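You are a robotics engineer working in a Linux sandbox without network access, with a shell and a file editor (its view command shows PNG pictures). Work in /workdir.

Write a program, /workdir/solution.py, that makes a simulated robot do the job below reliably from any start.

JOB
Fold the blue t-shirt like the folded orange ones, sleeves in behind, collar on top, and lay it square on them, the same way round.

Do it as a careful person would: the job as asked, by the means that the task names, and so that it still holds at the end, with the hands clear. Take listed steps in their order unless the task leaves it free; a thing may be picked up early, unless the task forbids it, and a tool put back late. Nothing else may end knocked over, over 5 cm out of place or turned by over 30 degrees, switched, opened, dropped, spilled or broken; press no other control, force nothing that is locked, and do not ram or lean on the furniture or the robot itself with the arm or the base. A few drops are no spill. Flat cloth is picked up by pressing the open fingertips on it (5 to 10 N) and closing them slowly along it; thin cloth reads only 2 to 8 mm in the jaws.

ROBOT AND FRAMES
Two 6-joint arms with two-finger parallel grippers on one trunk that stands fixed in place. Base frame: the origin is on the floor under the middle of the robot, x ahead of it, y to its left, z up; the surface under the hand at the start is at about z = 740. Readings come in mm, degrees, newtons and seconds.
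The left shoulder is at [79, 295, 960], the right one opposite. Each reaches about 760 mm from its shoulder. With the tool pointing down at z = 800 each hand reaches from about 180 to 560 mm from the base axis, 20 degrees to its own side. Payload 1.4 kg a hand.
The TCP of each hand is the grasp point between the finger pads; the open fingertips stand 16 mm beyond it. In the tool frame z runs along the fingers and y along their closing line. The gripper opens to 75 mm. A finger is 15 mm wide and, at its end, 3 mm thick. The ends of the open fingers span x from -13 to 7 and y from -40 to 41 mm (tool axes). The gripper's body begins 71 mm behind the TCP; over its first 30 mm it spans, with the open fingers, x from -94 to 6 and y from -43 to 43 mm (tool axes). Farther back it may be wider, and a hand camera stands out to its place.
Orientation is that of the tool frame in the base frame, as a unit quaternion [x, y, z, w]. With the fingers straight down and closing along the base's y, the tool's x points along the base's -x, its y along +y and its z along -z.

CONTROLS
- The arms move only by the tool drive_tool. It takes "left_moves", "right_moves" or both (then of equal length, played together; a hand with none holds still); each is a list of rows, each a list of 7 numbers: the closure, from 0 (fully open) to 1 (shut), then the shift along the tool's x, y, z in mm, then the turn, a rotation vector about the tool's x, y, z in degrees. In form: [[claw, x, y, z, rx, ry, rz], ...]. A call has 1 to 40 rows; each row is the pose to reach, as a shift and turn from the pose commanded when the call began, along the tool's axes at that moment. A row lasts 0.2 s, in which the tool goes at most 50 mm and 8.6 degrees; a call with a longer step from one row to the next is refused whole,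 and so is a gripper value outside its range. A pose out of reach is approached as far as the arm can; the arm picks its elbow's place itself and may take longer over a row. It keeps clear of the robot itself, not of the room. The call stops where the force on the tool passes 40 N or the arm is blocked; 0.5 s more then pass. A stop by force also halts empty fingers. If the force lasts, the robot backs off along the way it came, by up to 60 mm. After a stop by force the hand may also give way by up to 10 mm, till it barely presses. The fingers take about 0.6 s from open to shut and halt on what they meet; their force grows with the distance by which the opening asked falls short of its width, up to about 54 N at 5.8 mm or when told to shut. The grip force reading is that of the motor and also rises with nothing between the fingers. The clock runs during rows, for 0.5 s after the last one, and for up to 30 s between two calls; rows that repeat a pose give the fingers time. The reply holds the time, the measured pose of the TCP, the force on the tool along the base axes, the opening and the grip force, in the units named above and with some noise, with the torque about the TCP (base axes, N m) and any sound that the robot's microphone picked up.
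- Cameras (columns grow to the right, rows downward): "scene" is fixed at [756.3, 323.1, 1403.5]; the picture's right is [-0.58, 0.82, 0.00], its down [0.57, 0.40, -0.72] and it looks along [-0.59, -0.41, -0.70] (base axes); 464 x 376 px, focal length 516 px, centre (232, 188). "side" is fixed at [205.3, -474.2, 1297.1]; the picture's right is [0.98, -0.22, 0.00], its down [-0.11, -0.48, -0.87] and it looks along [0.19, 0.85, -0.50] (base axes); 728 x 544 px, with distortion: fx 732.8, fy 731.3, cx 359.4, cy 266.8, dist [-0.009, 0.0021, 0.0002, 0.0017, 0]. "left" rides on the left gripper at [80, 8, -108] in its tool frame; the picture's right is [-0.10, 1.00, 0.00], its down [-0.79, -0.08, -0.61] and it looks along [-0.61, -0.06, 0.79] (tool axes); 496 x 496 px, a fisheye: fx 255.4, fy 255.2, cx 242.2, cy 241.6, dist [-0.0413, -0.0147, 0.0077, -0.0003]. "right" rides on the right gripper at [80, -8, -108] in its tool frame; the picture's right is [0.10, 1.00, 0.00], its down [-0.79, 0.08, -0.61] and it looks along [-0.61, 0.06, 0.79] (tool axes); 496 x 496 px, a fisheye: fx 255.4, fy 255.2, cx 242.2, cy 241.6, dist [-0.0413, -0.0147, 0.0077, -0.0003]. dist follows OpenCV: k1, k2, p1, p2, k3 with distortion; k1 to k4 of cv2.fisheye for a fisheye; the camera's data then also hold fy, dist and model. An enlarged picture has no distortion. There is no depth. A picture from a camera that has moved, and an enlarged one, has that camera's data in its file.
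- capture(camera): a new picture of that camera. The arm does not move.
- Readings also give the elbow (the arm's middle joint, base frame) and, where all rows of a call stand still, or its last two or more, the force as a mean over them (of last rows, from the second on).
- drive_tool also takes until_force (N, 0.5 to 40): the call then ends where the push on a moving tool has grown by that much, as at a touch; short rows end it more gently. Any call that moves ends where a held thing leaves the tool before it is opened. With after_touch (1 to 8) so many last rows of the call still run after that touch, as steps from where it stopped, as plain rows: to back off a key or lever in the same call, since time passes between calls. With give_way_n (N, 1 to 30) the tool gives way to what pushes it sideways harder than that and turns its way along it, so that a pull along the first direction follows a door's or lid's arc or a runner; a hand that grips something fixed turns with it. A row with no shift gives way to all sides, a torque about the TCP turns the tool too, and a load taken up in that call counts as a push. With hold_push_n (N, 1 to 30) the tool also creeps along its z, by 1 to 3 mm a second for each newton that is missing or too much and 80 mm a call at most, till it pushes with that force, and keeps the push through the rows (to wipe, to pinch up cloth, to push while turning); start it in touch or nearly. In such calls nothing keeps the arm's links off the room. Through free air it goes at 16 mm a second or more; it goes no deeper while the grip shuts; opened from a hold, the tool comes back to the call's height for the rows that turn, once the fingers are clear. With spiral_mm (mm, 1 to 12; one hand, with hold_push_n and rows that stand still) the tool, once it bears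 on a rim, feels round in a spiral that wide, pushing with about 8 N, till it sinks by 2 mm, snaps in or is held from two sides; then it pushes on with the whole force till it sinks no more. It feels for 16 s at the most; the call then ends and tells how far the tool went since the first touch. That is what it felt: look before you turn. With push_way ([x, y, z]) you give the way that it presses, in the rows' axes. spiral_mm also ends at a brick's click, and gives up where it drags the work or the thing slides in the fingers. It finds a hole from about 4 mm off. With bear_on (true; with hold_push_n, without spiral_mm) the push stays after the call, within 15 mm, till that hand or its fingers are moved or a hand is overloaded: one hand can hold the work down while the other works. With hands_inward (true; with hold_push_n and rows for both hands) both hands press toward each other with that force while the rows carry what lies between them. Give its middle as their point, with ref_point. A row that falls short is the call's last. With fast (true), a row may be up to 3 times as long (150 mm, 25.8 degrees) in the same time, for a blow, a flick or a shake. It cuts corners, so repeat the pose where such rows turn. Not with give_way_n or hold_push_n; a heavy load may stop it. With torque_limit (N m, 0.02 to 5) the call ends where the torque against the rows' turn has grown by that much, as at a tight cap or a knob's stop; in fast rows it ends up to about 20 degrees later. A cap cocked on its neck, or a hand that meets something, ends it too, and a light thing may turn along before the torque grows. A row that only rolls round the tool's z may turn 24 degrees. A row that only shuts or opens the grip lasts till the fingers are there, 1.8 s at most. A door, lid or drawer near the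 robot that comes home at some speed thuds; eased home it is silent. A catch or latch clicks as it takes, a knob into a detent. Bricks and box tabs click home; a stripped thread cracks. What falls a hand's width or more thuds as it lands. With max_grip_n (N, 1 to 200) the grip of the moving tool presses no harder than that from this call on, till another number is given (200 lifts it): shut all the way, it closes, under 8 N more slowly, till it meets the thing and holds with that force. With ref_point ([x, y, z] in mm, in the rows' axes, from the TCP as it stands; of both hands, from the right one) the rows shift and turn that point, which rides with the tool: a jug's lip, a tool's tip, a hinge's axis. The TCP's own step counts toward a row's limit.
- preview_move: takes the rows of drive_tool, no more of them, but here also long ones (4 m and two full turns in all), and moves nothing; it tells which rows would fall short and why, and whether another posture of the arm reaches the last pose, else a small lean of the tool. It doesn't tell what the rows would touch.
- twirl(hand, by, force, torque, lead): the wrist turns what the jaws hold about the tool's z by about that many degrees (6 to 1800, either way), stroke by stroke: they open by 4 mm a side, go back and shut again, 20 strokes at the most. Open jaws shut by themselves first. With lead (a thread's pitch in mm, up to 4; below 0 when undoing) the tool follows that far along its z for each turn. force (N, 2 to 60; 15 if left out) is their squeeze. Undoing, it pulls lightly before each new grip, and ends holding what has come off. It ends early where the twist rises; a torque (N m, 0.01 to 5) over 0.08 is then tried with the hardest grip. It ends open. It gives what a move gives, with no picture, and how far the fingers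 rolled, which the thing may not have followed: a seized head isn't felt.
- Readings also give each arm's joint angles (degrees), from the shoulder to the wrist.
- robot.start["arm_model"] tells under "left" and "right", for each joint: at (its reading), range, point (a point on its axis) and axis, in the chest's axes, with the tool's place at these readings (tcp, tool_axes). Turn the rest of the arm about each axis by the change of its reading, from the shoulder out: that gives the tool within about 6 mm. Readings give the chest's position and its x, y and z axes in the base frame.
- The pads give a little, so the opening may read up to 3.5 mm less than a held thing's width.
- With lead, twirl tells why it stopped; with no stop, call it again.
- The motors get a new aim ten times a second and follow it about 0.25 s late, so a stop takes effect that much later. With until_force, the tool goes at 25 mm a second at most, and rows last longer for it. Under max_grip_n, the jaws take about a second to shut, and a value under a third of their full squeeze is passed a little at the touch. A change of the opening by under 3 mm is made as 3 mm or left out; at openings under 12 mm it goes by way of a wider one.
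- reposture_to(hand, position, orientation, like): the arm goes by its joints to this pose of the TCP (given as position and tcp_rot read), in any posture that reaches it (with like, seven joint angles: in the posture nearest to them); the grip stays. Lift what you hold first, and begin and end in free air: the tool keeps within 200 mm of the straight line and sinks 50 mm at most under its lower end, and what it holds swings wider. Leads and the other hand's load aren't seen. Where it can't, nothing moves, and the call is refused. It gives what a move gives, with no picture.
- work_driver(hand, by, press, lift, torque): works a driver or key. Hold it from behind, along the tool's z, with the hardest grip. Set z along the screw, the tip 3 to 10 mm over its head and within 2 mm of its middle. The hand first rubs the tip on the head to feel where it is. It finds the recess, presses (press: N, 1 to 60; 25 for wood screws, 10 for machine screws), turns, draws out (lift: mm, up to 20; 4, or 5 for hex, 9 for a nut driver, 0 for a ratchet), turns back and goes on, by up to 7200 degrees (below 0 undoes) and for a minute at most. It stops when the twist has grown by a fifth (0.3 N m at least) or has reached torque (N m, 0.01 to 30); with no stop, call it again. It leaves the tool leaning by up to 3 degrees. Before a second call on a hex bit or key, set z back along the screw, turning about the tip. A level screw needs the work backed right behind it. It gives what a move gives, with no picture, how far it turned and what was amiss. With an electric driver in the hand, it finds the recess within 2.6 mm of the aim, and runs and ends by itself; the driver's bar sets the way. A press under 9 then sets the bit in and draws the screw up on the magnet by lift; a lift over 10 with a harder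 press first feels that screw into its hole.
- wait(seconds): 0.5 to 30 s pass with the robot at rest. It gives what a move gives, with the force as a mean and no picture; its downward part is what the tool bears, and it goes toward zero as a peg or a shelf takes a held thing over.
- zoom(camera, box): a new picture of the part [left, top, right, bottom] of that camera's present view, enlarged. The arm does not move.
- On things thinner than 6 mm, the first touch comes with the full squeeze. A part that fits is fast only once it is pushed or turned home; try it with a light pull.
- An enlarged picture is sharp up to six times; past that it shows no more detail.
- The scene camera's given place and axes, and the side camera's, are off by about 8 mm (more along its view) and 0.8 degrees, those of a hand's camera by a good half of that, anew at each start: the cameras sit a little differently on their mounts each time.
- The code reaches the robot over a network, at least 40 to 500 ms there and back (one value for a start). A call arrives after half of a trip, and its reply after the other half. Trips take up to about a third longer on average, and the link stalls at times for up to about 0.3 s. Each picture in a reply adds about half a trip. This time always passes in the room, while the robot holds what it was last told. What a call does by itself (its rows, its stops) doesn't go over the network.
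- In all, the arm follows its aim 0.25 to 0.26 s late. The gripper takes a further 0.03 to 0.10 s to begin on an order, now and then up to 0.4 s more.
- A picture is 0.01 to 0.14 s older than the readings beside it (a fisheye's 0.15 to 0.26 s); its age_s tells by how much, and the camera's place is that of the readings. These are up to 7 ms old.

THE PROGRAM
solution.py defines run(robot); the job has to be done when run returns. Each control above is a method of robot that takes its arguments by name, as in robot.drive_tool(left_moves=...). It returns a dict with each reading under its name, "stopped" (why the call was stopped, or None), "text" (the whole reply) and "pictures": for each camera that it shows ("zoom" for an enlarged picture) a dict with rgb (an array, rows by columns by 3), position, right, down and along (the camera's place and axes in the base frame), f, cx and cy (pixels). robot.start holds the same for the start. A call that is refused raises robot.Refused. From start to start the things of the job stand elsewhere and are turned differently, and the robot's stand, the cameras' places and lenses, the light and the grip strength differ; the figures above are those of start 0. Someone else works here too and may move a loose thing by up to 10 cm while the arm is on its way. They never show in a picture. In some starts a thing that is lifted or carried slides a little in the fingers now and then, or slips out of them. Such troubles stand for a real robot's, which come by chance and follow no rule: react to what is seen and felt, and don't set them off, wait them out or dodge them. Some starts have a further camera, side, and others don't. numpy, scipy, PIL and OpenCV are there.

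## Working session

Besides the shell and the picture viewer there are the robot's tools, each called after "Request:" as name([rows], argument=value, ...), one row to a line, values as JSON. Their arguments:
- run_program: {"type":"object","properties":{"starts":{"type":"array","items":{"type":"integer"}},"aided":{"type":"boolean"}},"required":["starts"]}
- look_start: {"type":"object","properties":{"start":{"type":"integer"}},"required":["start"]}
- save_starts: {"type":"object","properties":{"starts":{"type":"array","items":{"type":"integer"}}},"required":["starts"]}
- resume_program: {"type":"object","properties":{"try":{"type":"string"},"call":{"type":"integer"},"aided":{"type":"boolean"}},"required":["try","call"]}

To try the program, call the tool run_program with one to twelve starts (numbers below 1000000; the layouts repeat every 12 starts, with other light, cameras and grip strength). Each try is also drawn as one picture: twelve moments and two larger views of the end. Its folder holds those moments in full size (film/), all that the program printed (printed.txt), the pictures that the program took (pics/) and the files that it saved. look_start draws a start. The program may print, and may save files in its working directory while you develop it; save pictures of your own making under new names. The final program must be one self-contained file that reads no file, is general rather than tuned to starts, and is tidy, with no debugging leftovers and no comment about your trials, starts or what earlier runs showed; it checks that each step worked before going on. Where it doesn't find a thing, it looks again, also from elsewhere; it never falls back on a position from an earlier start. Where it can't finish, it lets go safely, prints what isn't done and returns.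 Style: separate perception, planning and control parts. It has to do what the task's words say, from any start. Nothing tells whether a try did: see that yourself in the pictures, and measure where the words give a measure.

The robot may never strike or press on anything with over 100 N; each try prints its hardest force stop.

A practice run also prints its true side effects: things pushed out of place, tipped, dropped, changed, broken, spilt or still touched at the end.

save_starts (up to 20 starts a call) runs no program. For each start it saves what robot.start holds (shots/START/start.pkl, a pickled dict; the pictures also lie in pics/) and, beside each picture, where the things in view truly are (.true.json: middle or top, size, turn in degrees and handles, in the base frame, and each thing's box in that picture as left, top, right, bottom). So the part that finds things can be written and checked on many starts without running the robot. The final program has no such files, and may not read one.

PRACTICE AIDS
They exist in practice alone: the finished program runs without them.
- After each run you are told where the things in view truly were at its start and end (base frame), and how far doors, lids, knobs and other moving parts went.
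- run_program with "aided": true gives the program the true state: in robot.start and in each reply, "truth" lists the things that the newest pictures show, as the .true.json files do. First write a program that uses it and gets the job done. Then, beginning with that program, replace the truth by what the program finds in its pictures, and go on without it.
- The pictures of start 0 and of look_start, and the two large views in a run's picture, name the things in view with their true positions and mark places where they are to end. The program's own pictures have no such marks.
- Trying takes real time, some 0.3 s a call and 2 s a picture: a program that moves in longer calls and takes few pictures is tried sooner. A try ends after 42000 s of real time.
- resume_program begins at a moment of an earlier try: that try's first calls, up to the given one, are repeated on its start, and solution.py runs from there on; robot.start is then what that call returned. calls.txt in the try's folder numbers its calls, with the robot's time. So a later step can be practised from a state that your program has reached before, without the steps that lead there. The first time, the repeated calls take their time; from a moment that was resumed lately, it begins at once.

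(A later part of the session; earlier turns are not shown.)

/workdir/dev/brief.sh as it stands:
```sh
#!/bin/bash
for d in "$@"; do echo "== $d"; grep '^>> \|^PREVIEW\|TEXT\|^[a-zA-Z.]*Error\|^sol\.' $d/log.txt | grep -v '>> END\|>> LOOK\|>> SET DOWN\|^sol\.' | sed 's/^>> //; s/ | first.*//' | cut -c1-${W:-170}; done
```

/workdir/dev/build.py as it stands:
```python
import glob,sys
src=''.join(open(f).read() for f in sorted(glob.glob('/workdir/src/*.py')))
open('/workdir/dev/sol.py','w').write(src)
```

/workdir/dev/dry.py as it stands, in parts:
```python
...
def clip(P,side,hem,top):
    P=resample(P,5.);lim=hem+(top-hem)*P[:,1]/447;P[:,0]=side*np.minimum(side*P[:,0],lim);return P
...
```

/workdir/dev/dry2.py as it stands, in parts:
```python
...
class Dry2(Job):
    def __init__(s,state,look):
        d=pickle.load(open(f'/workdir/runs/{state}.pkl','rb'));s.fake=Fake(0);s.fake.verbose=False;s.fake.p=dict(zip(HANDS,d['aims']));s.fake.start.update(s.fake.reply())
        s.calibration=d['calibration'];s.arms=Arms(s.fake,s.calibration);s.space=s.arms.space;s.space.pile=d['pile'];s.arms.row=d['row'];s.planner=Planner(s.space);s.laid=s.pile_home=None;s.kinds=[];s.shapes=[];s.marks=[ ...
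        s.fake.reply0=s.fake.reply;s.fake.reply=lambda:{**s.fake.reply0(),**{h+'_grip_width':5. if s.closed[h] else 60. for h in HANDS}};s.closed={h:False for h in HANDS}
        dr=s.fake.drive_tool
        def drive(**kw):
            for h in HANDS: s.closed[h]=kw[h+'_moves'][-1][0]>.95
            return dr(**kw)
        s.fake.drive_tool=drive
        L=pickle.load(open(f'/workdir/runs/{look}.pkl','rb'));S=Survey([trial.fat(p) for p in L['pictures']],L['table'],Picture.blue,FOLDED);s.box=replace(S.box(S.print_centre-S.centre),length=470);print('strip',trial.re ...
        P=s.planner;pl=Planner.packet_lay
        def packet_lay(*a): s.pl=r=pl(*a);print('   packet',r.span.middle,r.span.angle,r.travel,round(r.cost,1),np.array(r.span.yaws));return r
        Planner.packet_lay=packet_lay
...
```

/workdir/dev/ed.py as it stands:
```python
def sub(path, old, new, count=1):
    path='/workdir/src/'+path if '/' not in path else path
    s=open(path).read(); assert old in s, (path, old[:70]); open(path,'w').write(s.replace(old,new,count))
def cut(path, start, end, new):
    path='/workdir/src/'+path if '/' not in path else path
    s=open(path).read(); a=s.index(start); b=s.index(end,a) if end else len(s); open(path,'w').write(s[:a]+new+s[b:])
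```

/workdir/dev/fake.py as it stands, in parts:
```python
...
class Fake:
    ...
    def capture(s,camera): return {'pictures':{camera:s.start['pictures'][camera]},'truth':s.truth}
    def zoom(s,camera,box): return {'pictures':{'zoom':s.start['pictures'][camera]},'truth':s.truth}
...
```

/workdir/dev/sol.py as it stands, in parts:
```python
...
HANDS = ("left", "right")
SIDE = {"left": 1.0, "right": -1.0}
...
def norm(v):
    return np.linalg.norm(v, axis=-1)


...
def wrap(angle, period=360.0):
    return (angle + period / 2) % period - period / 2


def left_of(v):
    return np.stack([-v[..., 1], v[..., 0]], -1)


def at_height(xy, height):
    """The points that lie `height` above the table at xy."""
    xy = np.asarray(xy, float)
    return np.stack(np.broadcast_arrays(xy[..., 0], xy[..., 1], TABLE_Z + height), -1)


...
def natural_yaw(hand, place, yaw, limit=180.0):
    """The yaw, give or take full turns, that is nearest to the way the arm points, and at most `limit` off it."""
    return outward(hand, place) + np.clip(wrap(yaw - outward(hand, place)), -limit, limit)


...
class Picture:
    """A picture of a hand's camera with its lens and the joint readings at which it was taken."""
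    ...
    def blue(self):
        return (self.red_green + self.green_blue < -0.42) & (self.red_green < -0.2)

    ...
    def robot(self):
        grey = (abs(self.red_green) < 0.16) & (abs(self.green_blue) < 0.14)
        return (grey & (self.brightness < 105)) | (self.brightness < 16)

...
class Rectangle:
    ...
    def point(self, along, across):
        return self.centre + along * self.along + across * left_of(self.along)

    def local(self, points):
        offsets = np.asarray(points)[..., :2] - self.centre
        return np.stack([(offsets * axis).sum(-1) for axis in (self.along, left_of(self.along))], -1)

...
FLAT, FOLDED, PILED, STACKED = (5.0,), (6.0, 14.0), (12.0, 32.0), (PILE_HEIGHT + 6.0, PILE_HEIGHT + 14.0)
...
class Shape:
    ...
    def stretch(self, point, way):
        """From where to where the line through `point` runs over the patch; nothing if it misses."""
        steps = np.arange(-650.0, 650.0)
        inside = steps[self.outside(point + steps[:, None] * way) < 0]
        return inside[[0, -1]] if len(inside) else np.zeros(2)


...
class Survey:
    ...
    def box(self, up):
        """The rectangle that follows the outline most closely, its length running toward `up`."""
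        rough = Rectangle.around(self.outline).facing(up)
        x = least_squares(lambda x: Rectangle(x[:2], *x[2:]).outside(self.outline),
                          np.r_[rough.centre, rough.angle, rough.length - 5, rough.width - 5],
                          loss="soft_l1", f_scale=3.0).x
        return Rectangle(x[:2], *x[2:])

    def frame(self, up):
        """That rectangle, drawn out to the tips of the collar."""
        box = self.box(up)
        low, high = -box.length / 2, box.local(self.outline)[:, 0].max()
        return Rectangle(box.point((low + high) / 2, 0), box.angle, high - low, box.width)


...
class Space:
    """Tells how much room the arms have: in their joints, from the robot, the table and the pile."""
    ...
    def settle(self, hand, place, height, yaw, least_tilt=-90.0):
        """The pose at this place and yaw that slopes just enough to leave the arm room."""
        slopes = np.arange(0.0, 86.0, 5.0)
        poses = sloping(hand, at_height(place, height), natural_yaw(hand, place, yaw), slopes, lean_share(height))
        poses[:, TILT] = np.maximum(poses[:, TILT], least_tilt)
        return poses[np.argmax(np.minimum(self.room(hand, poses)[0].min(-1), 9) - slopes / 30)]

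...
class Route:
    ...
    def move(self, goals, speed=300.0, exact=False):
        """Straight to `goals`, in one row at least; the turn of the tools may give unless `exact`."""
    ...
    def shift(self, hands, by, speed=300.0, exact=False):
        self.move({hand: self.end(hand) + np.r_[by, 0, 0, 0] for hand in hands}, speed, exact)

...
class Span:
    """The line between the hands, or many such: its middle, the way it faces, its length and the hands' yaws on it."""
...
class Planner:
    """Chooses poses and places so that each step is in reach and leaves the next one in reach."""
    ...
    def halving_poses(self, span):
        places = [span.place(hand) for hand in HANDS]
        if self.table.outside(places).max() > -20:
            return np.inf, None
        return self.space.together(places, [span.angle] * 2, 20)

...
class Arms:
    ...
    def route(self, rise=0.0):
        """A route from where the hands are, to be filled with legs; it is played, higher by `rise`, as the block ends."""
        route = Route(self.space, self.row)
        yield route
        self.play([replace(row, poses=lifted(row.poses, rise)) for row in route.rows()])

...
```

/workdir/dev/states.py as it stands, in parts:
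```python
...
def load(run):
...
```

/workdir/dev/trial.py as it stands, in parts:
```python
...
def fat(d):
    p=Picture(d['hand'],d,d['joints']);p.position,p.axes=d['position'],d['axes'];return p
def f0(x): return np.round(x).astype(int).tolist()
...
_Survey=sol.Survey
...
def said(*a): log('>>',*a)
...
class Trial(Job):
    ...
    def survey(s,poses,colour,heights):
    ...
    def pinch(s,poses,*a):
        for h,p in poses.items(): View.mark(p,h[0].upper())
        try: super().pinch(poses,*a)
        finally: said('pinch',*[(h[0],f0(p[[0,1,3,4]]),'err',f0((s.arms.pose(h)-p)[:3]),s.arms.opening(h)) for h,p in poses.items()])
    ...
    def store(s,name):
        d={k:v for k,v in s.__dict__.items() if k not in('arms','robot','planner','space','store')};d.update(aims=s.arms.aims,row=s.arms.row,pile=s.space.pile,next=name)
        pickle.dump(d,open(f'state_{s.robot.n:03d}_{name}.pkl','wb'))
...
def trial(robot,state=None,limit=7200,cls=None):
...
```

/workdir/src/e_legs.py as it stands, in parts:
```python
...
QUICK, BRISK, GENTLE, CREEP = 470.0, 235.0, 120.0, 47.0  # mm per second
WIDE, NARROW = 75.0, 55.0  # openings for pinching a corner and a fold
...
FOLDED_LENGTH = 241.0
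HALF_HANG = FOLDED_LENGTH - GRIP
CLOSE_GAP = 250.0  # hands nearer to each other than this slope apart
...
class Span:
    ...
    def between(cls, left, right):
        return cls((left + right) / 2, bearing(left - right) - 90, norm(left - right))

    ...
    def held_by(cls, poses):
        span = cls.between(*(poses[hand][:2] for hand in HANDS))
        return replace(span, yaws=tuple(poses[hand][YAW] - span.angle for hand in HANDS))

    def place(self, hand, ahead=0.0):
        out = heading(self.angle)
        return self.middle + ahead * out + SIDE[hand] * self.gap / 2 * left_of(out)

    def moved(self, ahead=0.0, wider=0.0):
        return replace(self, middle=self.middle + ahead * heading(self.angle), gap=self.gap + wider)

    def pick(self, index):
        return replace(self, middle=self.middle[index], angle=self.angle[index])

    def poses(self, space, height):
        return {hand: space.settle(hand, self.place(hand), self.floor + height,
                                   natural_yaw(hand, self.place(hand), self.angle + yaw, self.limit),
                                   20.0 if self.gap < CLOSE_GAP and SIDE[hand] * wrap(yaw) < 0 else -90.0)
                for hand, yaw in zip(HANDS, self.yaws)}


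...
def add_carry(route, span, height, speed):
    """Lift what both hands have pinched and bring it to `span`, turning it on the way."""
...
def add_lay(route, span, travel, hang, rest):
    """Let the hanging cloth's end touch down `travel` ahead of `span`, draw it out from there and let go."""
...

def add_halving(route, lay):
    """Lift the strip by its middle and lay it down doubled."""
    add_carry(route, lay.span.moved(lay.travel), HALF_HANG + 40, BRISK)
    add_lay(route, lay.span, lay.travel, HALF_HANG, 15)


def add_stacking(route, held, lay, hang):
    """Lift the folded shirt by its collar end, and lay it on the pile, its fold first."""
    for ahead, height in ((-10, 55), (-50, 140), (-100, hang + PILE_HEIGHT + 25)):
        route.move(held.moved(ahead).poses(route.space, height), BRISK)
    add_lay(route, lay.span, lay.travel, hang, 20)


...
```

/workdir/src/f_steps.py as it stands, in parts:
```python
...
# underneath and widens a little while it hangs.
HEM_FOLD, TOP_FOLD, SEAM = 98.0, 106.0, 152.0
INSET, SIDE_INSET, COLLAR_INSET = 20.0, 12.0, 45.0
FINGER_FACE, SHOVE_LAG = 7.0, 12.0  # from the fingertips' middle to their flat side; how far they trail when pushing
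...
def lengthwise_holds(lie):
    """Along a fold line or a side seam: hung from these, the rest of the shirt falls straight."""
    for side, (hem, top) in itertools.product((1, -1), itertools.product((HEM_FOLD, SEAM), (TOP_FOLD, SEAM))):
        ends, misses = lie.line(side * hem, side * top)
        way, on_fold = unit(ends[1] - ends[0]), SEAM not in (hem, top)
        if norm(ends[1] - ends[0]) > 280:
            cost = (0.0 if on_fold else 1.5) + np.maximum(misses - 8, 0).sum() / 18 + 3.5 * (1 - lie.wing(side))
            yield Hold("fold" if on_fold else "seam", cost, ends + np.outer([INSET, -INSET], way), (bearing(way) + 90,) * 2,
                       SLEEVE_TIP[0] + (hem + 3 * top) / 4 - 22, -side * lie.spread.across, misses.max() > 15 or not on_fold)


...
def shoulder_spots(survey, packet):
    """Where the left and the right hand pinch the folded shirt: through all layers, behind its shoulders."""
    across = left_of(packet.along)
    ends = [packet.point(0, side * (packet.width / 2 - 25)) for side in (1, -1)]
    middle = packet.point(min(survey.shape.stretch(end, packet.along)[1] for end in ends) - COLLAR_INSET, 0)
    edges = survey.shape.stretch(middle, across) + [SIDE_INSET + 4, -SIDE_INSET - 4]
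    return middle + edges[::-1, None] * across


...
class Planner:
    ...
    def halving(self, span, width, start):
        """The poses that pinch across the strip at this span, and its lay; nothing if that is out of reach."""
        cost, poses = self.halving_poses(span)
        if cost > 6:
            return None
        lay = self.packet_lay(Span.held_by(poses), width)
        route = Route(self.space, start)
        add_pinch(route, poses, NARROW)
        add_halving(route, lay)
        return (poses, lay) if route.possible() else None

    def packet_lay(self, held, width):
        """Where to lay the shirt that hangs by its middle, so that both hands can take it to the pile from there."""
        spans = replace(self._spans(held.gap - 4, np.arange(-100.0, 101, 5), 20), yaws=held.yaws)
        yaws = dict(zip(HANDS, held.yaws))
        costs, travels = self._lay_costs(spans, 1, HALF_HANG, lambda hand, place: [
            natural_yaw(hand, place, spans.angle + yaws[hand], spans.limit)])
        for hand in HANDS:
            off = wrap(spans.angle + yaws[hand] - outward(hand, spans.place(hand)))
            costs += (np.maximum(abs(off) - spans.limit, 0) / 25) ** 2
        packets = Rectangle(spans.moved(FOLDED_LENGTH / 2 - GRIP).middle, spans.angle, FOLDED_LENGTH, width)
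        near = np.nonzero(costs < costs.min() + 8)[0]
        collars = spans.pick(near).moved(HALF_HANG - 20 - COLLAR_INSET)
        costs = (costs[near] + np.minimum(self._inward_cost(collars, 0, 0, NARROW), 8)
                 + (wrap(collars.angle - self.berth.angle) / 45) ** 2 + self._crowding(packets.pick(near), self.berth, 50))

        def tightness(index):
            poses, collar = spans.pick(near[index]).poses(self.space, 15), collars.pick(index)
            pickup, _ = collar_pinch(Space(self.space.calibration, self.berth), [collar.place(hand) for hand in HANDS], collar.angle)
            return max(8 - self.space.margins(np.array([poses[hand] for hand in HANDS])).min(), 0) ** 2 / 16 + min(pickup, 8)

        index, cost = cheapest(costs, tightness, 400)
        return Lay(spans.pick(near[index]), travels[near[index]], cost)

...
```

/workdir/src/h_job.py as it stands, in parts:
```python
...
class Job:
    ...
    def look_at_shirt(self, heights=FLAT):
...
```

View /tmp/m.png

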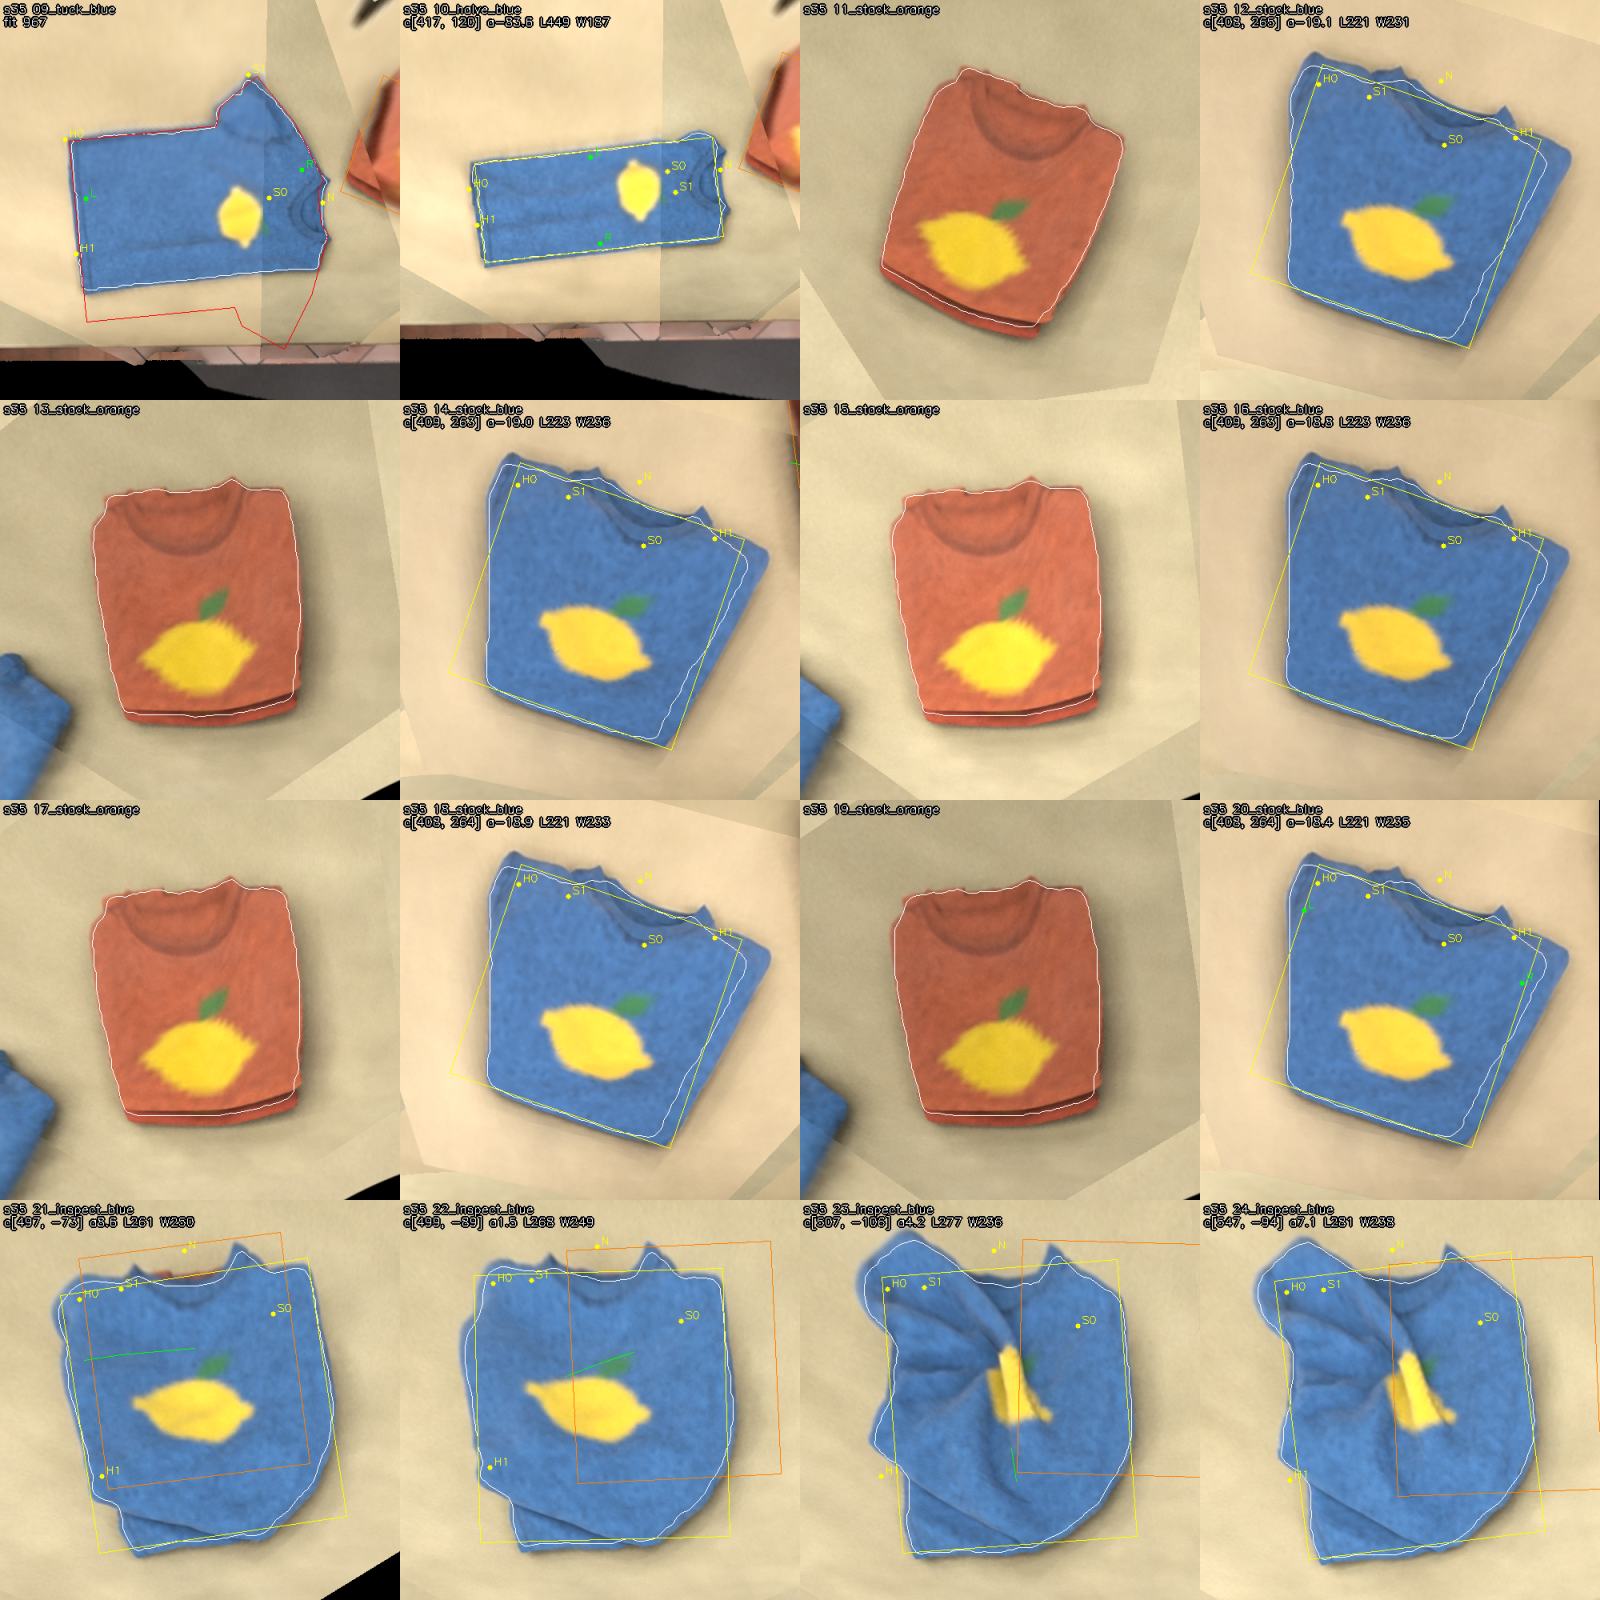

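```bash
cd /workdir
cat > /tmp/disc.py <<'E'
import sys,glob;sys.path.insert(0,'/workdir/dev')
from trial import *
import trial
for f in sorted(sum([glob.glob(a) for a in sys.argv[1:]],[])):
    L=pickle.load(open(f,'rb'));P=[fat(p) for p in L['pictures']]
    S={h:trial._Survey([p for p in P if p.hand==h][-1:],L['table'],Picture.blue,(5.,)) for h in HANDS}
    if not all(s.found and s.print_area>3000 for s in S.values()): continue
    print(f[-32:],'at',f0(S['left'].print_centre),'print L-R',f0(S['left'].print_centre-S['right'].print_centre),'centre L-R',f0(S['left'].centre-S['right'].centre),'area',[int(s.area) for s in S.values()],blue(L['truth'])['top_z'],[f0(p.position) for p in P[:2]])
E
python3 /tmp/disc.py 'runs/022_start35/look_*blue.pkl' 'runs/018_start*/look_*[ke]_blue.pkl' 2>&1 | grep -v inspect
```

```text
18_start24/look_08_tuck_blue.pkl at [436, 77] print L-R [1, -3] centre L-R [0, -9] area [99731, 97343] 782.0 [[146, 254, 1176], [147, -250, 1177]]
18_start25/look_05_tuck_blue.pkl at [427, 135] print L-R [-6, -14] centre L-R [-2, -7] area [149056, 153137] 773.0 [[144, 250, 1174], [146, -254, 1179]]
18_start25/look_06_tuck_blue.pkl at [482, 104] print L-R [5, -11] centre L-R [0, -9] area [127768, 129975] 778.0 [[144, 250, 1176], [145, -252, 1178]]
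18_start25/look_07_tuck_blue.pkl at [426, 70] print L-R [-1, -3] centre L-R [-3, -2] area [139018, 139562] 764.0 [[150, 249, 1179], [145, -249, 1175]]
18_start25/look_08_tuck_blue.pkl at [448, 99] print L-R [-2, -12] centre L-R [1, -4] area [142256, 142293] 759.0 [[143, 248, 1175], [143, -252, 1180]]
18_start25/look_10_tuck_blue.pkl at [451, 107] print L-R [1, -7] centre L-R [1, -3] area [141081, 141437] 758.0 [[143, 250, 1177], [146, -250, 1178]]
18_start25/look_11_tuck_blue.pkl at [432, 88] print L-R [-1, 0] centre L-R [-3, 1] area [136006, 136825] 766.0 [[149, 255, 1177], [143, -254, 1182]]
8_start25/look_12_halve_blue.pkl at [440, 85] print L-R [3, -19] centre L-R [2, -3] area [95300, 94106] 773.0 [[145, 250, 1177], [144, -252, 1178]]
8_start25/look_14_stack_blue.pkl at [386, -152] print L-R [2, -44] centre L-R [0, -14] area [44112, 39925] 799.0 [[143, 248, 1175], [149, -249, 1180]]
18_start26/look_08_tuck_blue.pkl at [492, 59] print L-R [1, 1] centre L-R [2, -2] area [140868, 139287] 763.0 [[139, 258, 1176], [145, -257, 1176]]
18_start26/look_09_tuck_blue.pkl at [425, 92] print L-R [2, -5] centre L-R [2, -2] area [143737, 141312] 762.0 [[137, 254, 1176], [145, -255, 1174]]
18_start26/look_10_tuck_blue.pkl at [483, 63] print L-R [2, -6] centre L-R [3, -2] area [140418, 137331] 759.0 [[140, 257, 1176], [145, -255, 1175]]
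18_start26/look_12_tuck_blue.pkl at [481, 42] print L-R [2, -10] centre L-R [4, -5] area [140606, 138168] 765.0 [[138, 257, 1177], [145, -255, 1176]]
8_start26/look_13_halve_blue.pkl at [481, 39] print L-R [-2, -19] centre L-R [-1, -5] area [98506, 97518] 767.0 [[136, 253, 1175], [146, -256, 1174]]
18_start30/look_10_tuck_blue.pkl at [535, 75] print L-R [7, -18] centre L-R [3, -3] area [126768, 125581] 770.0 [[146, 252, 1174], [142, -257, 1168]]
18_start30/look_11_tuck_blue.pkl at [409, 6] print L-R [2, -8] centre L-R [3, -4] area [128912, 128418] 773.0 [[146, 254, 1173], [147, -260, 1171]]
18_start30/look_12_tuck_blue.pkl at [503, 73] print L-R [8, -3] centre L-R [2, 0] area [127287, 127962] 766.0 [[141, 252, 1177], [141, -256, 1170]]
18_start30/look_13_tuck_blue.pkl at [420, -3] print L-R [0, -7] centre L-R [2, -2] area [132668, 132937] 768.0 [[143, 251, 1175], [149, -265, 1171]]
18_start30/look_15_tuck_blue.pkl at [449, 4] print L-R [5, 2] centre L-R [2, -3] area [140225, 140625] 768.0 [[143, 257, 1169], [147, -270, 1167]]
18_start30/look_16_tuck_blue.pkl at [503, 66] print L-R [2, -15] centre L-R [2, -1] area [132106, 134731] 767.0 [[151, 257, 1173], [140, -255, 1170]]
18_start30/look_17_tuck_blue.pkl at [418, 2] print L-R [4, -8] centre L-R [6, -5] area [138693, 136618] 768.0 [[143, 253, 1167], [150, -261, 1169]]
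18_start30/look_18_tuck_blue.pkl at [499, 72] print L-R [4, 0] centre L-R [1, 0] area [134850, 136250] 766.0 [[144, 258, 1179], [144, -254, 1173]]
18_start31/look_13_tuck_blue.pkl at [420, -7] print L-R [2, -4] centre L-R [3, -1] area [143531, 140506] 763.0 [[147, 261, 1174], [146, -262, 1172]]
8_start31/look_14_halve_blue.pkl at [417, -10] print L-R [-1, -13] centre L-R [-1, -3] area [93618, 94356] 763.0 [[150, 260, 1178], [140, -251, 1174]]
8_start31/look_15_halve_blue.pkl at [434, 12] print L-R [-4, -15] centre L-R [-2, 0] area [88968, 89993] 769.0 [[142, 255, 1172], [147, -252, 1169]]
18_start33/look_14_tuck_blue.pkl at [448, 126] print L-R [-4, -6] centre L-R [-5, -10] area [132712, 143243] 780.0 [[147, 266, 1171], [144, -251, 1174]]
18_start33/look_15_tuck_blue.pkl at [421, 121] print L-R [-4, -8] centre L-R [-3, -9] area [122525, 130481] 774.0 [[143, 263, 1171], [146, -250, 1174]]
18_start33/look_16_tuck_blue.pkl at [465, 113] print L-R [-5, -21] centre L-R [-3, -6] area [115375, 120706] 769.0 [[139, 256, 1168], [144, -252, 1173]]
18_start33/look_17_tuck_blue.pkl at [437, 108] print L-R [-5, -10] centre L-R [-3, -6] area [122493, 127456] 768.0 [[149, 261, 1170], [147, -251, 1174]]
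18_start34/look_05_tuck_blue.pkl at [462, 136] print L-R [-7, -10] centre L-R [0, 0] area [142987, 143975] 761.0 [[145, 252, 1173], [143, -249, 1175]]
18_start34/look_06_tuck_blue.pkl at [417, 140] print L-R [-3, -3] centre L-R [-2, 0] area [138043, 138837] 761.0 [[150, 264, 1180], [143, -248, 1176]]
18_start35/look_09_tuck_blue.pkl at [428, 38] print L-R [4, -12] centre L-R [-1, -4] area [142350, 141531] 763.0 [[154, 272, 1179], [146, -256, 1170]]
8_start35/look_10_halve_blue.pkl at [431, 39] print L-R [3, -24] centre L-R [3, -10] area [93500, 94725] 766.0 [[156, 267, 1181], [144, -250, 1174]]
22_start35/look_09_tuck_blue.pkl at [427, 37] print L-R [3, -12] centre L-R [0, -4] area [142706, 141168] 763.0 [[155, 271, 1177], [145, -256, 1171]]
2_start35/look_10_halve_blue.pkl at [441, 31] print L-R [2, -27] centre L-R [0, -8] area [95450, 97218] 767.0 [[154, 268, 1180], [148, -254, 1174]]
```

```bash
cd /workdir; cat > /tmp/gap.py <<'E'
import sys;sys.path.insert(0,'/workdir/dev')
from kit import *
d=pickle.load(open('/workdir/runs/018_start35/state_127_tuck.pkl','rb'));S=Space(d['calibration']);P=Planner(S)
for gap in (140,115):
  for a in (-90,-70,-50,-30,0):
    print('gap',gap,'angle',a,' y=',list(range(-120,361,40)))
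    for x in range(300,581,40):
        print('  ',x,' '.join('%4.1f'%c if c<9 else '   .' for y in range(-120,361,40) for c in [P.halving_poses(Span(np.array([x,y],float),a,gap))[0]]))
print(P.halving_poses(Span(np.array([417.,120]),-84,130)))
E
python3 /tmp/gap.py
```

```text
gap 140 angle -90  y= [-120, -80, -40, 0, 40, 80, 120, 160, 200, 240, 280, 320, 360]
   300    .    .    .    .    .    .    .    .    .    .    .    .    .
   340    .    .    .    .    .    .    .    .    .    .    .    .    .
   380    .    .    .  2.4  2.4  2.4  2.4  2.1  2.9    .    .    .    .
   420    .    .    .    .  2.4  2.1  1.8  1.1  1.1  1.4    .    .    .
   460    .    .    .    .    .  2.4  1.8  1.8  1.7  1.9    .    .    .
   500    .    .    .    .    .  2.8  2.5  2.4  2.3    .    .    .    .
   540    .    .    .    .    .  3.3  3.9  3.4  3.1    .    .    .    .
   580    .    .    .    .    .    .    .    .    .    .    .    .    .
gap 140 angle -70  y= [-120, -80, -40, 0, 40, 80, 120, 160, 200, 240, 280, 320, 360]
   300    .    .    .    .    .    .    .    .    .    .    .    .    .
   340    .  2.7    .    .    .    .    .    .  3.1    .    .    .    .
   380    .  1.6  1.4  1.6  1.6  1.4  1.5  1.4  1.4  1.4  1.4  1.4    .
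   420    .  3.1  1.9  1.6  1.0  1.0  0.9  0.9  0.9  0.9  1.0    .    .
   460    .    .  3.6  3.5  2.3  1.5  1.1  1.0  1.1  1.1  1.2    .    .
   500    .    .    .    .    .  2.8  2.0  1.4  1.4  1.4  2.9    .    .
   540    .    .    .    .    .  3.5  2.9  2.5  2.5  2.5    .    .    .
   580    .    .    .    .  3.5  3.5  3.5  3.8  3.9    .    .    .    .
gap 140 angle -50  y= [-120, -80, -40, 0, 40, 80, 120, 160, 200, 240, 280, 320, 360]
   300  2.8  2.6  2.7  2.5  2.8  2.5  2.4  2.9  2.5  2.8  3.0  2.6    .
   340  1.4  1.4  1.4  1.4  1.4  1.3  1.3  1.1  1.2  1.2  1.1  1.0  1.3
   380  1.4  1.1  1.1  1.1  1.3  1.2  1.2  0.9  0.9  0.9  0.9  0.9  1.4
   420    .  1.5  1.1  1.1  1.2  1.2  0.9  0.9  0.9  0.9  0.9  1.0    .
   460    .    .  2.1  1.4  1.3  0.9  0.9  0.9  0.9  0.9  0.9  1.4    .
   500    .    .    .    .  1.3  1.1  1.1  1.1  1.1  1.1  1.1    .    .
   540    .    .    .    .    .  3.3  2.8  2.0  1.4  1.7    .    .    .
   580    .    .    .    .  3.5  3.4  3.3  3.4  3.1    .    .    .    .
gap 140 angle -30  y= [-120, -80, -40, 0, 40, 80, 120, 160, 200, 240, 280, 320, 360]
   300  1.3  1.3  1.3  1.2  1.2  1.0  1.0  1.0  1.0  1.0  0.9  0.9  0.9
   340  1.1  1.1  1.1  1.1  1.1  1.1  1.1  1.1  0.9  0.9  0.9  0.9  0.9
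   380  1.1  1.1  1.1  1.1  1.1  1.1  1.1  0.9  0.9  0.9  0.9  0.9  1.0
   420  1.1  1.1  1.1  1.1  1.1  1.1  0.9  0.9  0.9  0.9  0.9  0.9    .
   460  1.7  1.3  1.1  1.1  1.1  1.1  0.9  0.9  0.9  0.9  0.9  1.0    .
   500    .  2.0  1.8  1.4  0.9  0.9  0.9  0.9  0.9  0.9  1.0    .    .
   540    .    .    .    .  3.4  1.8  0.9  0.9  1.0  1.1    .    .    .
   580    .    .    .    .    .  3.7  3.3  3.1  3.6    .    .    .    .
gap 140 angle 0  y= [-120, -80, -40, 0, 40, 80, 120, 160, 200, 240, 280, 320, 360]
   300  1.1  1.1  1.1  1.1  1.1  1.1  1.0  1.0  0.9  0.9  0.9  0.9  0.9
   340  1.1  1.1  1.1  1.1  1.1  1.1  1.1  0.9  0.9  0.9  0.9  0.9  1.0
   380  1.1  1.1  1.1  1.1  1.1  1.1  1.1  0.9  0.9  0.9  0.9  1.0  1.7
   420  1.0  1.1  1.1  1.1  1.1  1.1  0.9  0.9  0.9  0.9  0.9  1.1    .
   460  0.9  1.1  1.1  1.1  1.1  1.1  0.9  0.9  0.9  0.9  1.1    .    .
   500  0.9  0.9  0.9  1.1  0.9  0.9  0.9  0.9  1.0  1.1    .    .    .
   540  0.9  0.9  0.9  0.9  0.9  0.9  0.9  1.1  1.6    .    .    .    .
   580  1.6  1.8  1.7  1.6  1.7  1.8  1.6  2.4    .    .    .    .    .
gap 115 angle -90  y= [-120, -80, -40, 0, 40, 80, 120, 160, 200, 240, 280, 320, 360]
   300    .    .    .    .    .    .    .    .    .    .    .    .    .
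   340    .    .    .    .    .    .    .    .    .    .    .    .    .
   380    .    .    .    .    .    .    .  3.1    .  3.2    .    .    .
   420    .    .    .    .    .  2.0  1.7  1.5  1.4  1.7    .    .    .
   460    .    .    .    .    .    .  2.1  2.0  2.3  2.6    .    .    .
   500    .    .    .    .    .    .    .  2.4  2.4    .    .    .    .
   540    .    .    .    .    .    .    .    .  4.5    .    .    .    .
   580    .    .    .    .    .    .    .    .    .    .    .    .    .
gap 115 angle -70  y= [-120, -80, -40, 0, 40, 80, 120, 160, 200, 240, 280, 320, 360]
   300    .    .    .    .    .    .    .    .    .    .    .    .    .
   340    .    .    .    .    .    .    .    .    .    .    .    .    .
   380    .  2.8  2.2  2.2  2.2  2.2  2.3  1.8  1.8  1.7  1.7  1.8    .
   420    .    .    .    .  1.8  1.8  1.6  1.5  1.4  1.4  1.7    .    .
   460    .    .    .    .    .  2.0  1.4  1.4  1.4  1.4  1.7    .    .
   500    .    .    .    .    .  3.4  2.4  2.2  1.9  2.2    .    .    .
   540    .    .    .    .    .    .    .    .  2.6  3.5    .    .    .
   580    .    .    .    .    .    .    .    .    .    .    .    .    .
gap 115 angle -50  y= [-120, -80, -40, 0, 40, 80, 120, 160, 200, 240, 280, 320, 360]
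   300    .    .    .  3.5  2.7  2.6  2.9  2.7  2.8  2.9  2.7  2.7  2.7
   340  2.1  2.1  2.1  2.0  1.9  1.7  1.7  1.6  1.7  1.7  1.7  1.6  1.7
   380  2.1  1.9  2.0  1.9  2.0  1.9  1.9  1.6  1.6  1.5  1.5  1.5    .
   420    .  2.1  1.9  1.9  1.9  1.9  1.8  1.6  1.6  1.5  1.5  1.7    .
   460    .    .    .  2.7  1.8  1.8  1.5  1.5  1.5  1.5  1.5    .    .
   500    .    .    .    .  2.2  2.0  1.6  1.8  1.4  1.4  1.8    .    .
   540    .    .    .    .    .    .  3.3  2.4  1.8  2.4    .    .    .
   580    .    .    .    .    .    .    .    .    .    .    .    .    .
gap 115 angle -30  y= [-120, -80, -40, 0, 40, 80, 120, 160, 200, 240, 280, 320, 360]
   300  1.6  1.6  2.1  2.0  2.0  1.8  1.7  1.7  1.3  1.4  1.5  1.5  1.5
   340  2.0  2.0  2.1  1.9  2.1  2.0  1.9  1.7  1.4  1.4  1.5  1.5  1.5
   380  1.4  2.1  1.9  2.1  2.1  2.0  1.9  1.4  1.5  1.6  1.6  1.6    .
   420  1.4  1.9  1.9  2.0  2.0  2.0  1.7  1.4  1.5  1.6  1.6  1.6    .
   460  2.0  1.6  1.4  2.0  2.0  1.7  1.4  1.4  1.6  1.6  1.6    .    .
   500    .  2.0  2.0  2.0  1.4  1.4  1.4  1.4  1.6  1.6  1.7    .    .
   540    .    .    .    .    .  1.8  1.5  1.6  1.6  1.8    .    .    .
   580    .    .    .    .    .    .    .    .    .    .    .    .    .
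gap 115 angle 0  y= [-120, -80, -40, 0, 40, 80, 120, 160, 200, 240, 280, 320, 360]
   300  1.9  1.4  1.4  1.9  1.9  1.4  1.4  1.8  1.4  1.3  1.3  1.3  1.3
   340  1.9  1.4  2.0  1.9  1.9  1.9  1.8  1.4  1.4  1.3  1.3  1.3  1.9
   380  1.4  2.6  1.9  1.9  1.9  1.9  1.8  1.4  1.4  1.4  1.3  1.3    .
   420  1.3  2.6  2.6  1.9  1.9  2.1  1.4  1.4  1.4  1.4  1.3  2.1    .
   460  1.3  1.3  2.6  1.9  1.9  1.4  1.4  1.4  1.4  1.4  2.1    .    .
   500  1.3  1.3  1.4  1.9  1.4  1.4  1.4  1.4  1.4  2.1    .    .    .
   540  1.4  1.3  1.3  1.4  1.4  1.4  1.4  1.6  2.1    .    .    .    .
   580  2.1  1.9  1.9  1.9  1.9  1.9  2.0    .    .    .    .    .    .
(np.float64(1.0703015123117494), {'left': array([481.6, 126.8, 740. ,   6. ,   0. ,  -0. ]), 'right': array([352.4, 113.2, 740. ,   6. ,  40. ,   0. ])})
```

```bash
cd /workdir/dev; python3 - <<'E'
from ed import *
sub('e_legs.py',"""        return {hand: space.settle(hand, self.place(hand), self.floor + height,
                                   natural_yaw(hand, self.place(hand), self.angle + yaw, self.limit),
                                   20.0 if self.gap < CLOSE_GAP and SIDE[hand] * wrap(yaw) < 0 else -90.0)
""","""        apart = np.interp(self.gap, [125, 175], [38, 20]) if self.gap < CLOSE_GAP else -90.0
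        return {hand: space.settle(hand, self.place(hand), self.floor + height,
                                   natural_yaw(hand, self.place(hand), self.angle + yaw, self.limit),
                                   apart if SIDE[hand] * wrap(yaw) < 0 else -90.0)
""")
cut('e_legs.py',"def add_halving(","def add_stacking",'''def add_halving(route, held, lay):
    """Lift the strip by its middle and lay it down doubled."""
    route.shift(HANDS, [0, 0, 80], BRISK)
    route.move(held.poses(route.space, HALF_HANG - 80), BRISK)
    add_carry(route, lay.span.moved(lay.travel), HALF_HANG + 40, BRISK)
    add_lay(route, lay.span, lay.travel, HALF_HANG, 15)


''')
sub('f_steps.py',"        add_halving(route, lay)","        add_halving(route, Span.held_by(poses), lay)")
sub('h_job.py',"            add_halving(route, lay)","            add_halving(route, Span.held_by(poses), lay)")
sub('f_steps.py',"collars = spans.pick(near).moved(HALF_HANG - 20 - COLLAR_INSET)","collars = replace(spans.pick(near).moved(HALF_HANG - 20 - COLLAR_INSET), gap=width - 35)")
sub('f_steps.py',"HEM_FOLD, TOP_FOLD, SEAM = 98.0, 106.0, 152.0","HEM_FOLD, TOP_FOLD, SEAM = 106.0, 111.0, 152.0")
sub('f_steps.py',"INSET, SIDE_INSET, COLLAR_INSET = 20.0, 12.0, 45.0","INSET, SIDE_INSET, COLLAR_INSET = 20.0, 36.0, 45.0")
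sub('f_steps.py',"[SIDE_INSET + 4, -SIDE_INSET - 4]","[INSET, -INSET]")
E
cat > exp_m1.py <<'E'
from trial import *
def snap(job,tag,at,half=190):
    ims=[]
    for cam in('scene','side'):
        if cam not in job.fixed:
            try: job.fixed[cam]=job.robot.r.capture(camera=cam)['pictures'][cam];job.robot.n+=1
            except Exception: job.fixed[cam]=None
        d=job.fixed[cam]
        if d is None: continue
        l=np.array([d[k] for k in('right','down','along')])@(np.array(at)-d['position']);c=l[:2]/l[2]*d['f']+[d['cx'],d['cy']];H,W=d['rgb'].shape[:2];h=min(half/l[2]*d['f'],H/2-1);c=np.clip(c,h,[W-1-h,H-1-h])
        r=job.robot.r.zoom(camera=cam,box=[int(v) for v in(*(c-h),*(c+h))]);job.robot.n+=1;ims.append(cv2.resize(np.asarray(r['pictures']['zoom']['rgb'])[...,::-1],(400,400)))
        b=blue(r.get('truth'))
    cv2.imwrite(f'snap_{job.robot.n}_{tag}.png',np.hstack(ims))
    if b: P=np.array(b['own_corners']);said('SNAP',tag,'HH',round(norm(P[0]-P[1])),'SS',round(norm(P[2]-P[3])),b['own_corners'],b['neck'])
class M1(Trial):
    fixed={}
    def halve(s):
        s.store('halve');s.step='halve';survey=s.look_at_shirt(FOLDED);strip=survey.box(survey.print_centre-survey.centre);snap(s,'strip',at_height(strip.centre,0),260)
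        middle=strip.point(strip.local(survey.outline)[:,0].max()-FOLDED_LENGTH,0);across=left_of(strip.along);e=survey.shape.stretch(middle,across);said('waist',e[1]-e[0]);e=e.mean()+np.array([-66,66])
        poses,lay=s.planner.halving(Span.between(*(middle+e[::-1,None]*across)),strip.width+15,s.arms.row);held=Span.held_by(poses)
        s.pinch(poses,NARROW);snap(s,'pinched',at_height(middle,20),260)
        with s.arms.route() as r: r.shift(HANDS,[0,0,80],BRISK);r.move(held.poses(r.space,HALF_HANG-80),BRISK)
        snap(s,'half',at_height(middle,60))
        with s.arms.route() as r: add_carry(r,lay.span.moved(lay.travel),HALF_HANG+40,BRISK)
        snap(s,'hang',at_height(lay.span.moved(lay.travel).middle,130))
        with s.arms.route() as r: add_lay(r,lay.span,lay.travel,HALF_HANG,15)
        s.whereabouts=lay.span.moved(HALF_HANG/2).middle;s.store('stack');s.step='stack';S=s.look_at_shirt(FOLDED);S.frame(S.centre-S.print_centre);snap(s,'laid',at_height(S.centre,10))
E
cd ..; python3 dev/build.py; sed -i 's/length=470);print/length=470,width=204);print/' dev/dry2.py; python3 dev/dry2.py 35 2>&1 | tail
```

```text
  File "/workdir/dev/sol.py", line 1532, in stacking
    raise Unreachable("the folded shirt's collar is out of reach")
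sol.Unreachable: the folded shirt's collar is out of reach
strip c[406, 122] a-83.5 L470 W204
   packet [320. 280.] -15.0 238.5 1.5 [90. 90.]
      pinch [471. 134.   6.   0.] [339. 119.   6.  30.]
   shove right 75.0 c[537, -34] a2.8 L232 W201
stack: the folded shirt's collar is out of reach
   SET DOWN
  time 20 sim 33
```

```bash
cd /workdir; cat > solution.py <<'E'
import sys
sys.path.insert(0,'/workdir/dev')
def run(robot):
    import trial,exp_m1
    trial.trial(robot,state='018_start35/state_127_tuck',limit=1,cls=exp_m1.M1)
E
```

```text
(no output)
```

Request:
resume_program(try="018_start35", call=127, aided=true)

```text
start 35: the program ran to its end; ended at 232 s after 40 calls; force stops 0; side effects: none; picture: runs/023_start35/film.png
truly, at the start (base frame, mm): blue t-shirt middle [500.0, 82.0, 766.0], its own corners (two of the hem, then the upper outer ends) [[446.0, 57.0, 746.0], [470.0, 105.0, 742.0], [511.0, 49.0, 741.0], [493.0, 228.0, 747.0]], the middle of its top edge [539.0, 122.0, 742.0], 20% lying open; folded orange t-shirt middle [569.0, -292.0, 771.0], turned -111.0 degrees
truly, at the end (base frame, mm): blue t-shirt middle [445.0, 212.0, 765.0], its own corners (two of the hem, then the upper outer ends) [[522.0, 251.0, 758.0], [482.0, 233.0, 742.0], [525.0, 172.0, 741.0], [461.0, 226.0, 756.0]], the middle of its top edge [549.0, 190.0, 768.0], 18% lying open
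1 steps ['>> FAILED Traceback (most recent call last):\n']
```

```bash
cd /workdir; W=260 dev/brief.sh runs/023_start35; cat dev/mont.py; python3 - <<'E'
import cv2,glob,numpy as np
a=[cv2.imread(f) for f in sorted(glob.glob('/workdir/runs/023_start35/snap*'))];t=[cv2.resize(cv2.imread(f),(400,400)) for f in sorted(glob.glob('/workdir/runs/023_start35/top*'))[-2:]]
c=[x[:,i:i+400] for x in a for i in range(0,x.shape[1],400)]+t
while len(c)%4:c.append(c[0]*0)
cv2.imwrite('/tmp/m.png',np.vstack([np.hstack(c[i:i+4]) for i in range(0,len(c),4)]))
E
```

```text
== runs/023_start35
STEP tuck call 127 t 172.0
lie score 967 origin [426, 110] angle 276 wings 0.01 0.99 face True
PRINT flaws [0.1 0.2 0.1 0.4 0.1 0. ] 112 110
pinch ('l', [478, 336, -84, 0], 'err', [4, -1, -3], 3.7) ('r', [528, -66, 86, 25], 'err', [3, 1, -2], 3.2)
box c[414, 115] a-84.5 L445 W195 ragged 14 -11
SNAP strip HH 125 SS 47 [[491.0, 356.0, 742.0], [366.0, 345.0, 742.0], [465.0, -13.0, 741.0], [420.0, -27.0, 744.0]] [460.0, -115.0, 742.0]
waist 198.0
packet lay [320, 280] -15.0 238 1.5 [90, 90]
pinch ('l', [477, 131, 6, 0], 'err', [0, -1, 0], 6.6) ('r', [346, 118, 6, 35], 'err', [-1, 2, 2], 6.4)
SNAP pinched HH 123 SS 48 [[496.0, 326.0, 742.0], [373.0, 320.0, 742.0], [464.0, 5.0, 741.0], [418.0, -9.0, 744.0]] [460.0, -94.0, 742.0]
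SNAP half HH 120 SS 54 [[514.0, 250.0, 742.0], [394.0, 248.0, 742.0], [462.0, 79.0, 741.0], [412.0, 60.0, 746.0]] [466.0, -32.0, 742.0]
    TEXT stopped in row 6 (right hand): the held thing left the tool; the commanded pose is now the measured one
PRINT halve: stopped in row 6 (right hand): the held thing left the tool; the commanded pose is now the measured one
box c[453, 231] a159.0 L170 W132 ragged 27 -29
SNAP strip HH 47 SS 85 [[522.0, 251.0, 758.0], [482.0, 233.0, 742.0], [525.0, 172.0, 741.0], [461.0, 226.0, 756.0]] [549.0, 190.0, 768.0]
waist 0.0
FAILED Traceback (most recent call last):
TypeError: cannot unpack non-iterable NoneType object
import sys,cv2,numpy as np,pickle
# mont.py out cols size files...
out,cols,size=sys.argv[1],int(sys.argv[2]),int(sys.argv[3]);ims=[]
for f in sys.argv[4:]:
    im=pickle.load(open(f,'rb'))['pic']['rgb'][...,::-1].copy() if f.endswith('.pkl') else cv2.imread(f)
    k=size/max(im.shape[:2]);im=cv2.resize(im,None,fx=k,fy=k,interpolation=cv2.INTER_AREA if k<1 else cv2.INTER_CUBIC)
    ims.append(im)
H=max(i.shape[0] for i in ims);W=max(i.shape[1] for i in ims)
ims=[np.pad(i,((0,H-i.shape[0]),(0,W-i.shape[1]),(0,0))) for i in ims]
while len(ims)%cols: ims.append(np.zeros_like(ims[0]))
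cv2.imwrite(out,np.vstack([np.hstack(ims[i:i+cols]) for i in range(0,len(ims),cols)]))
```

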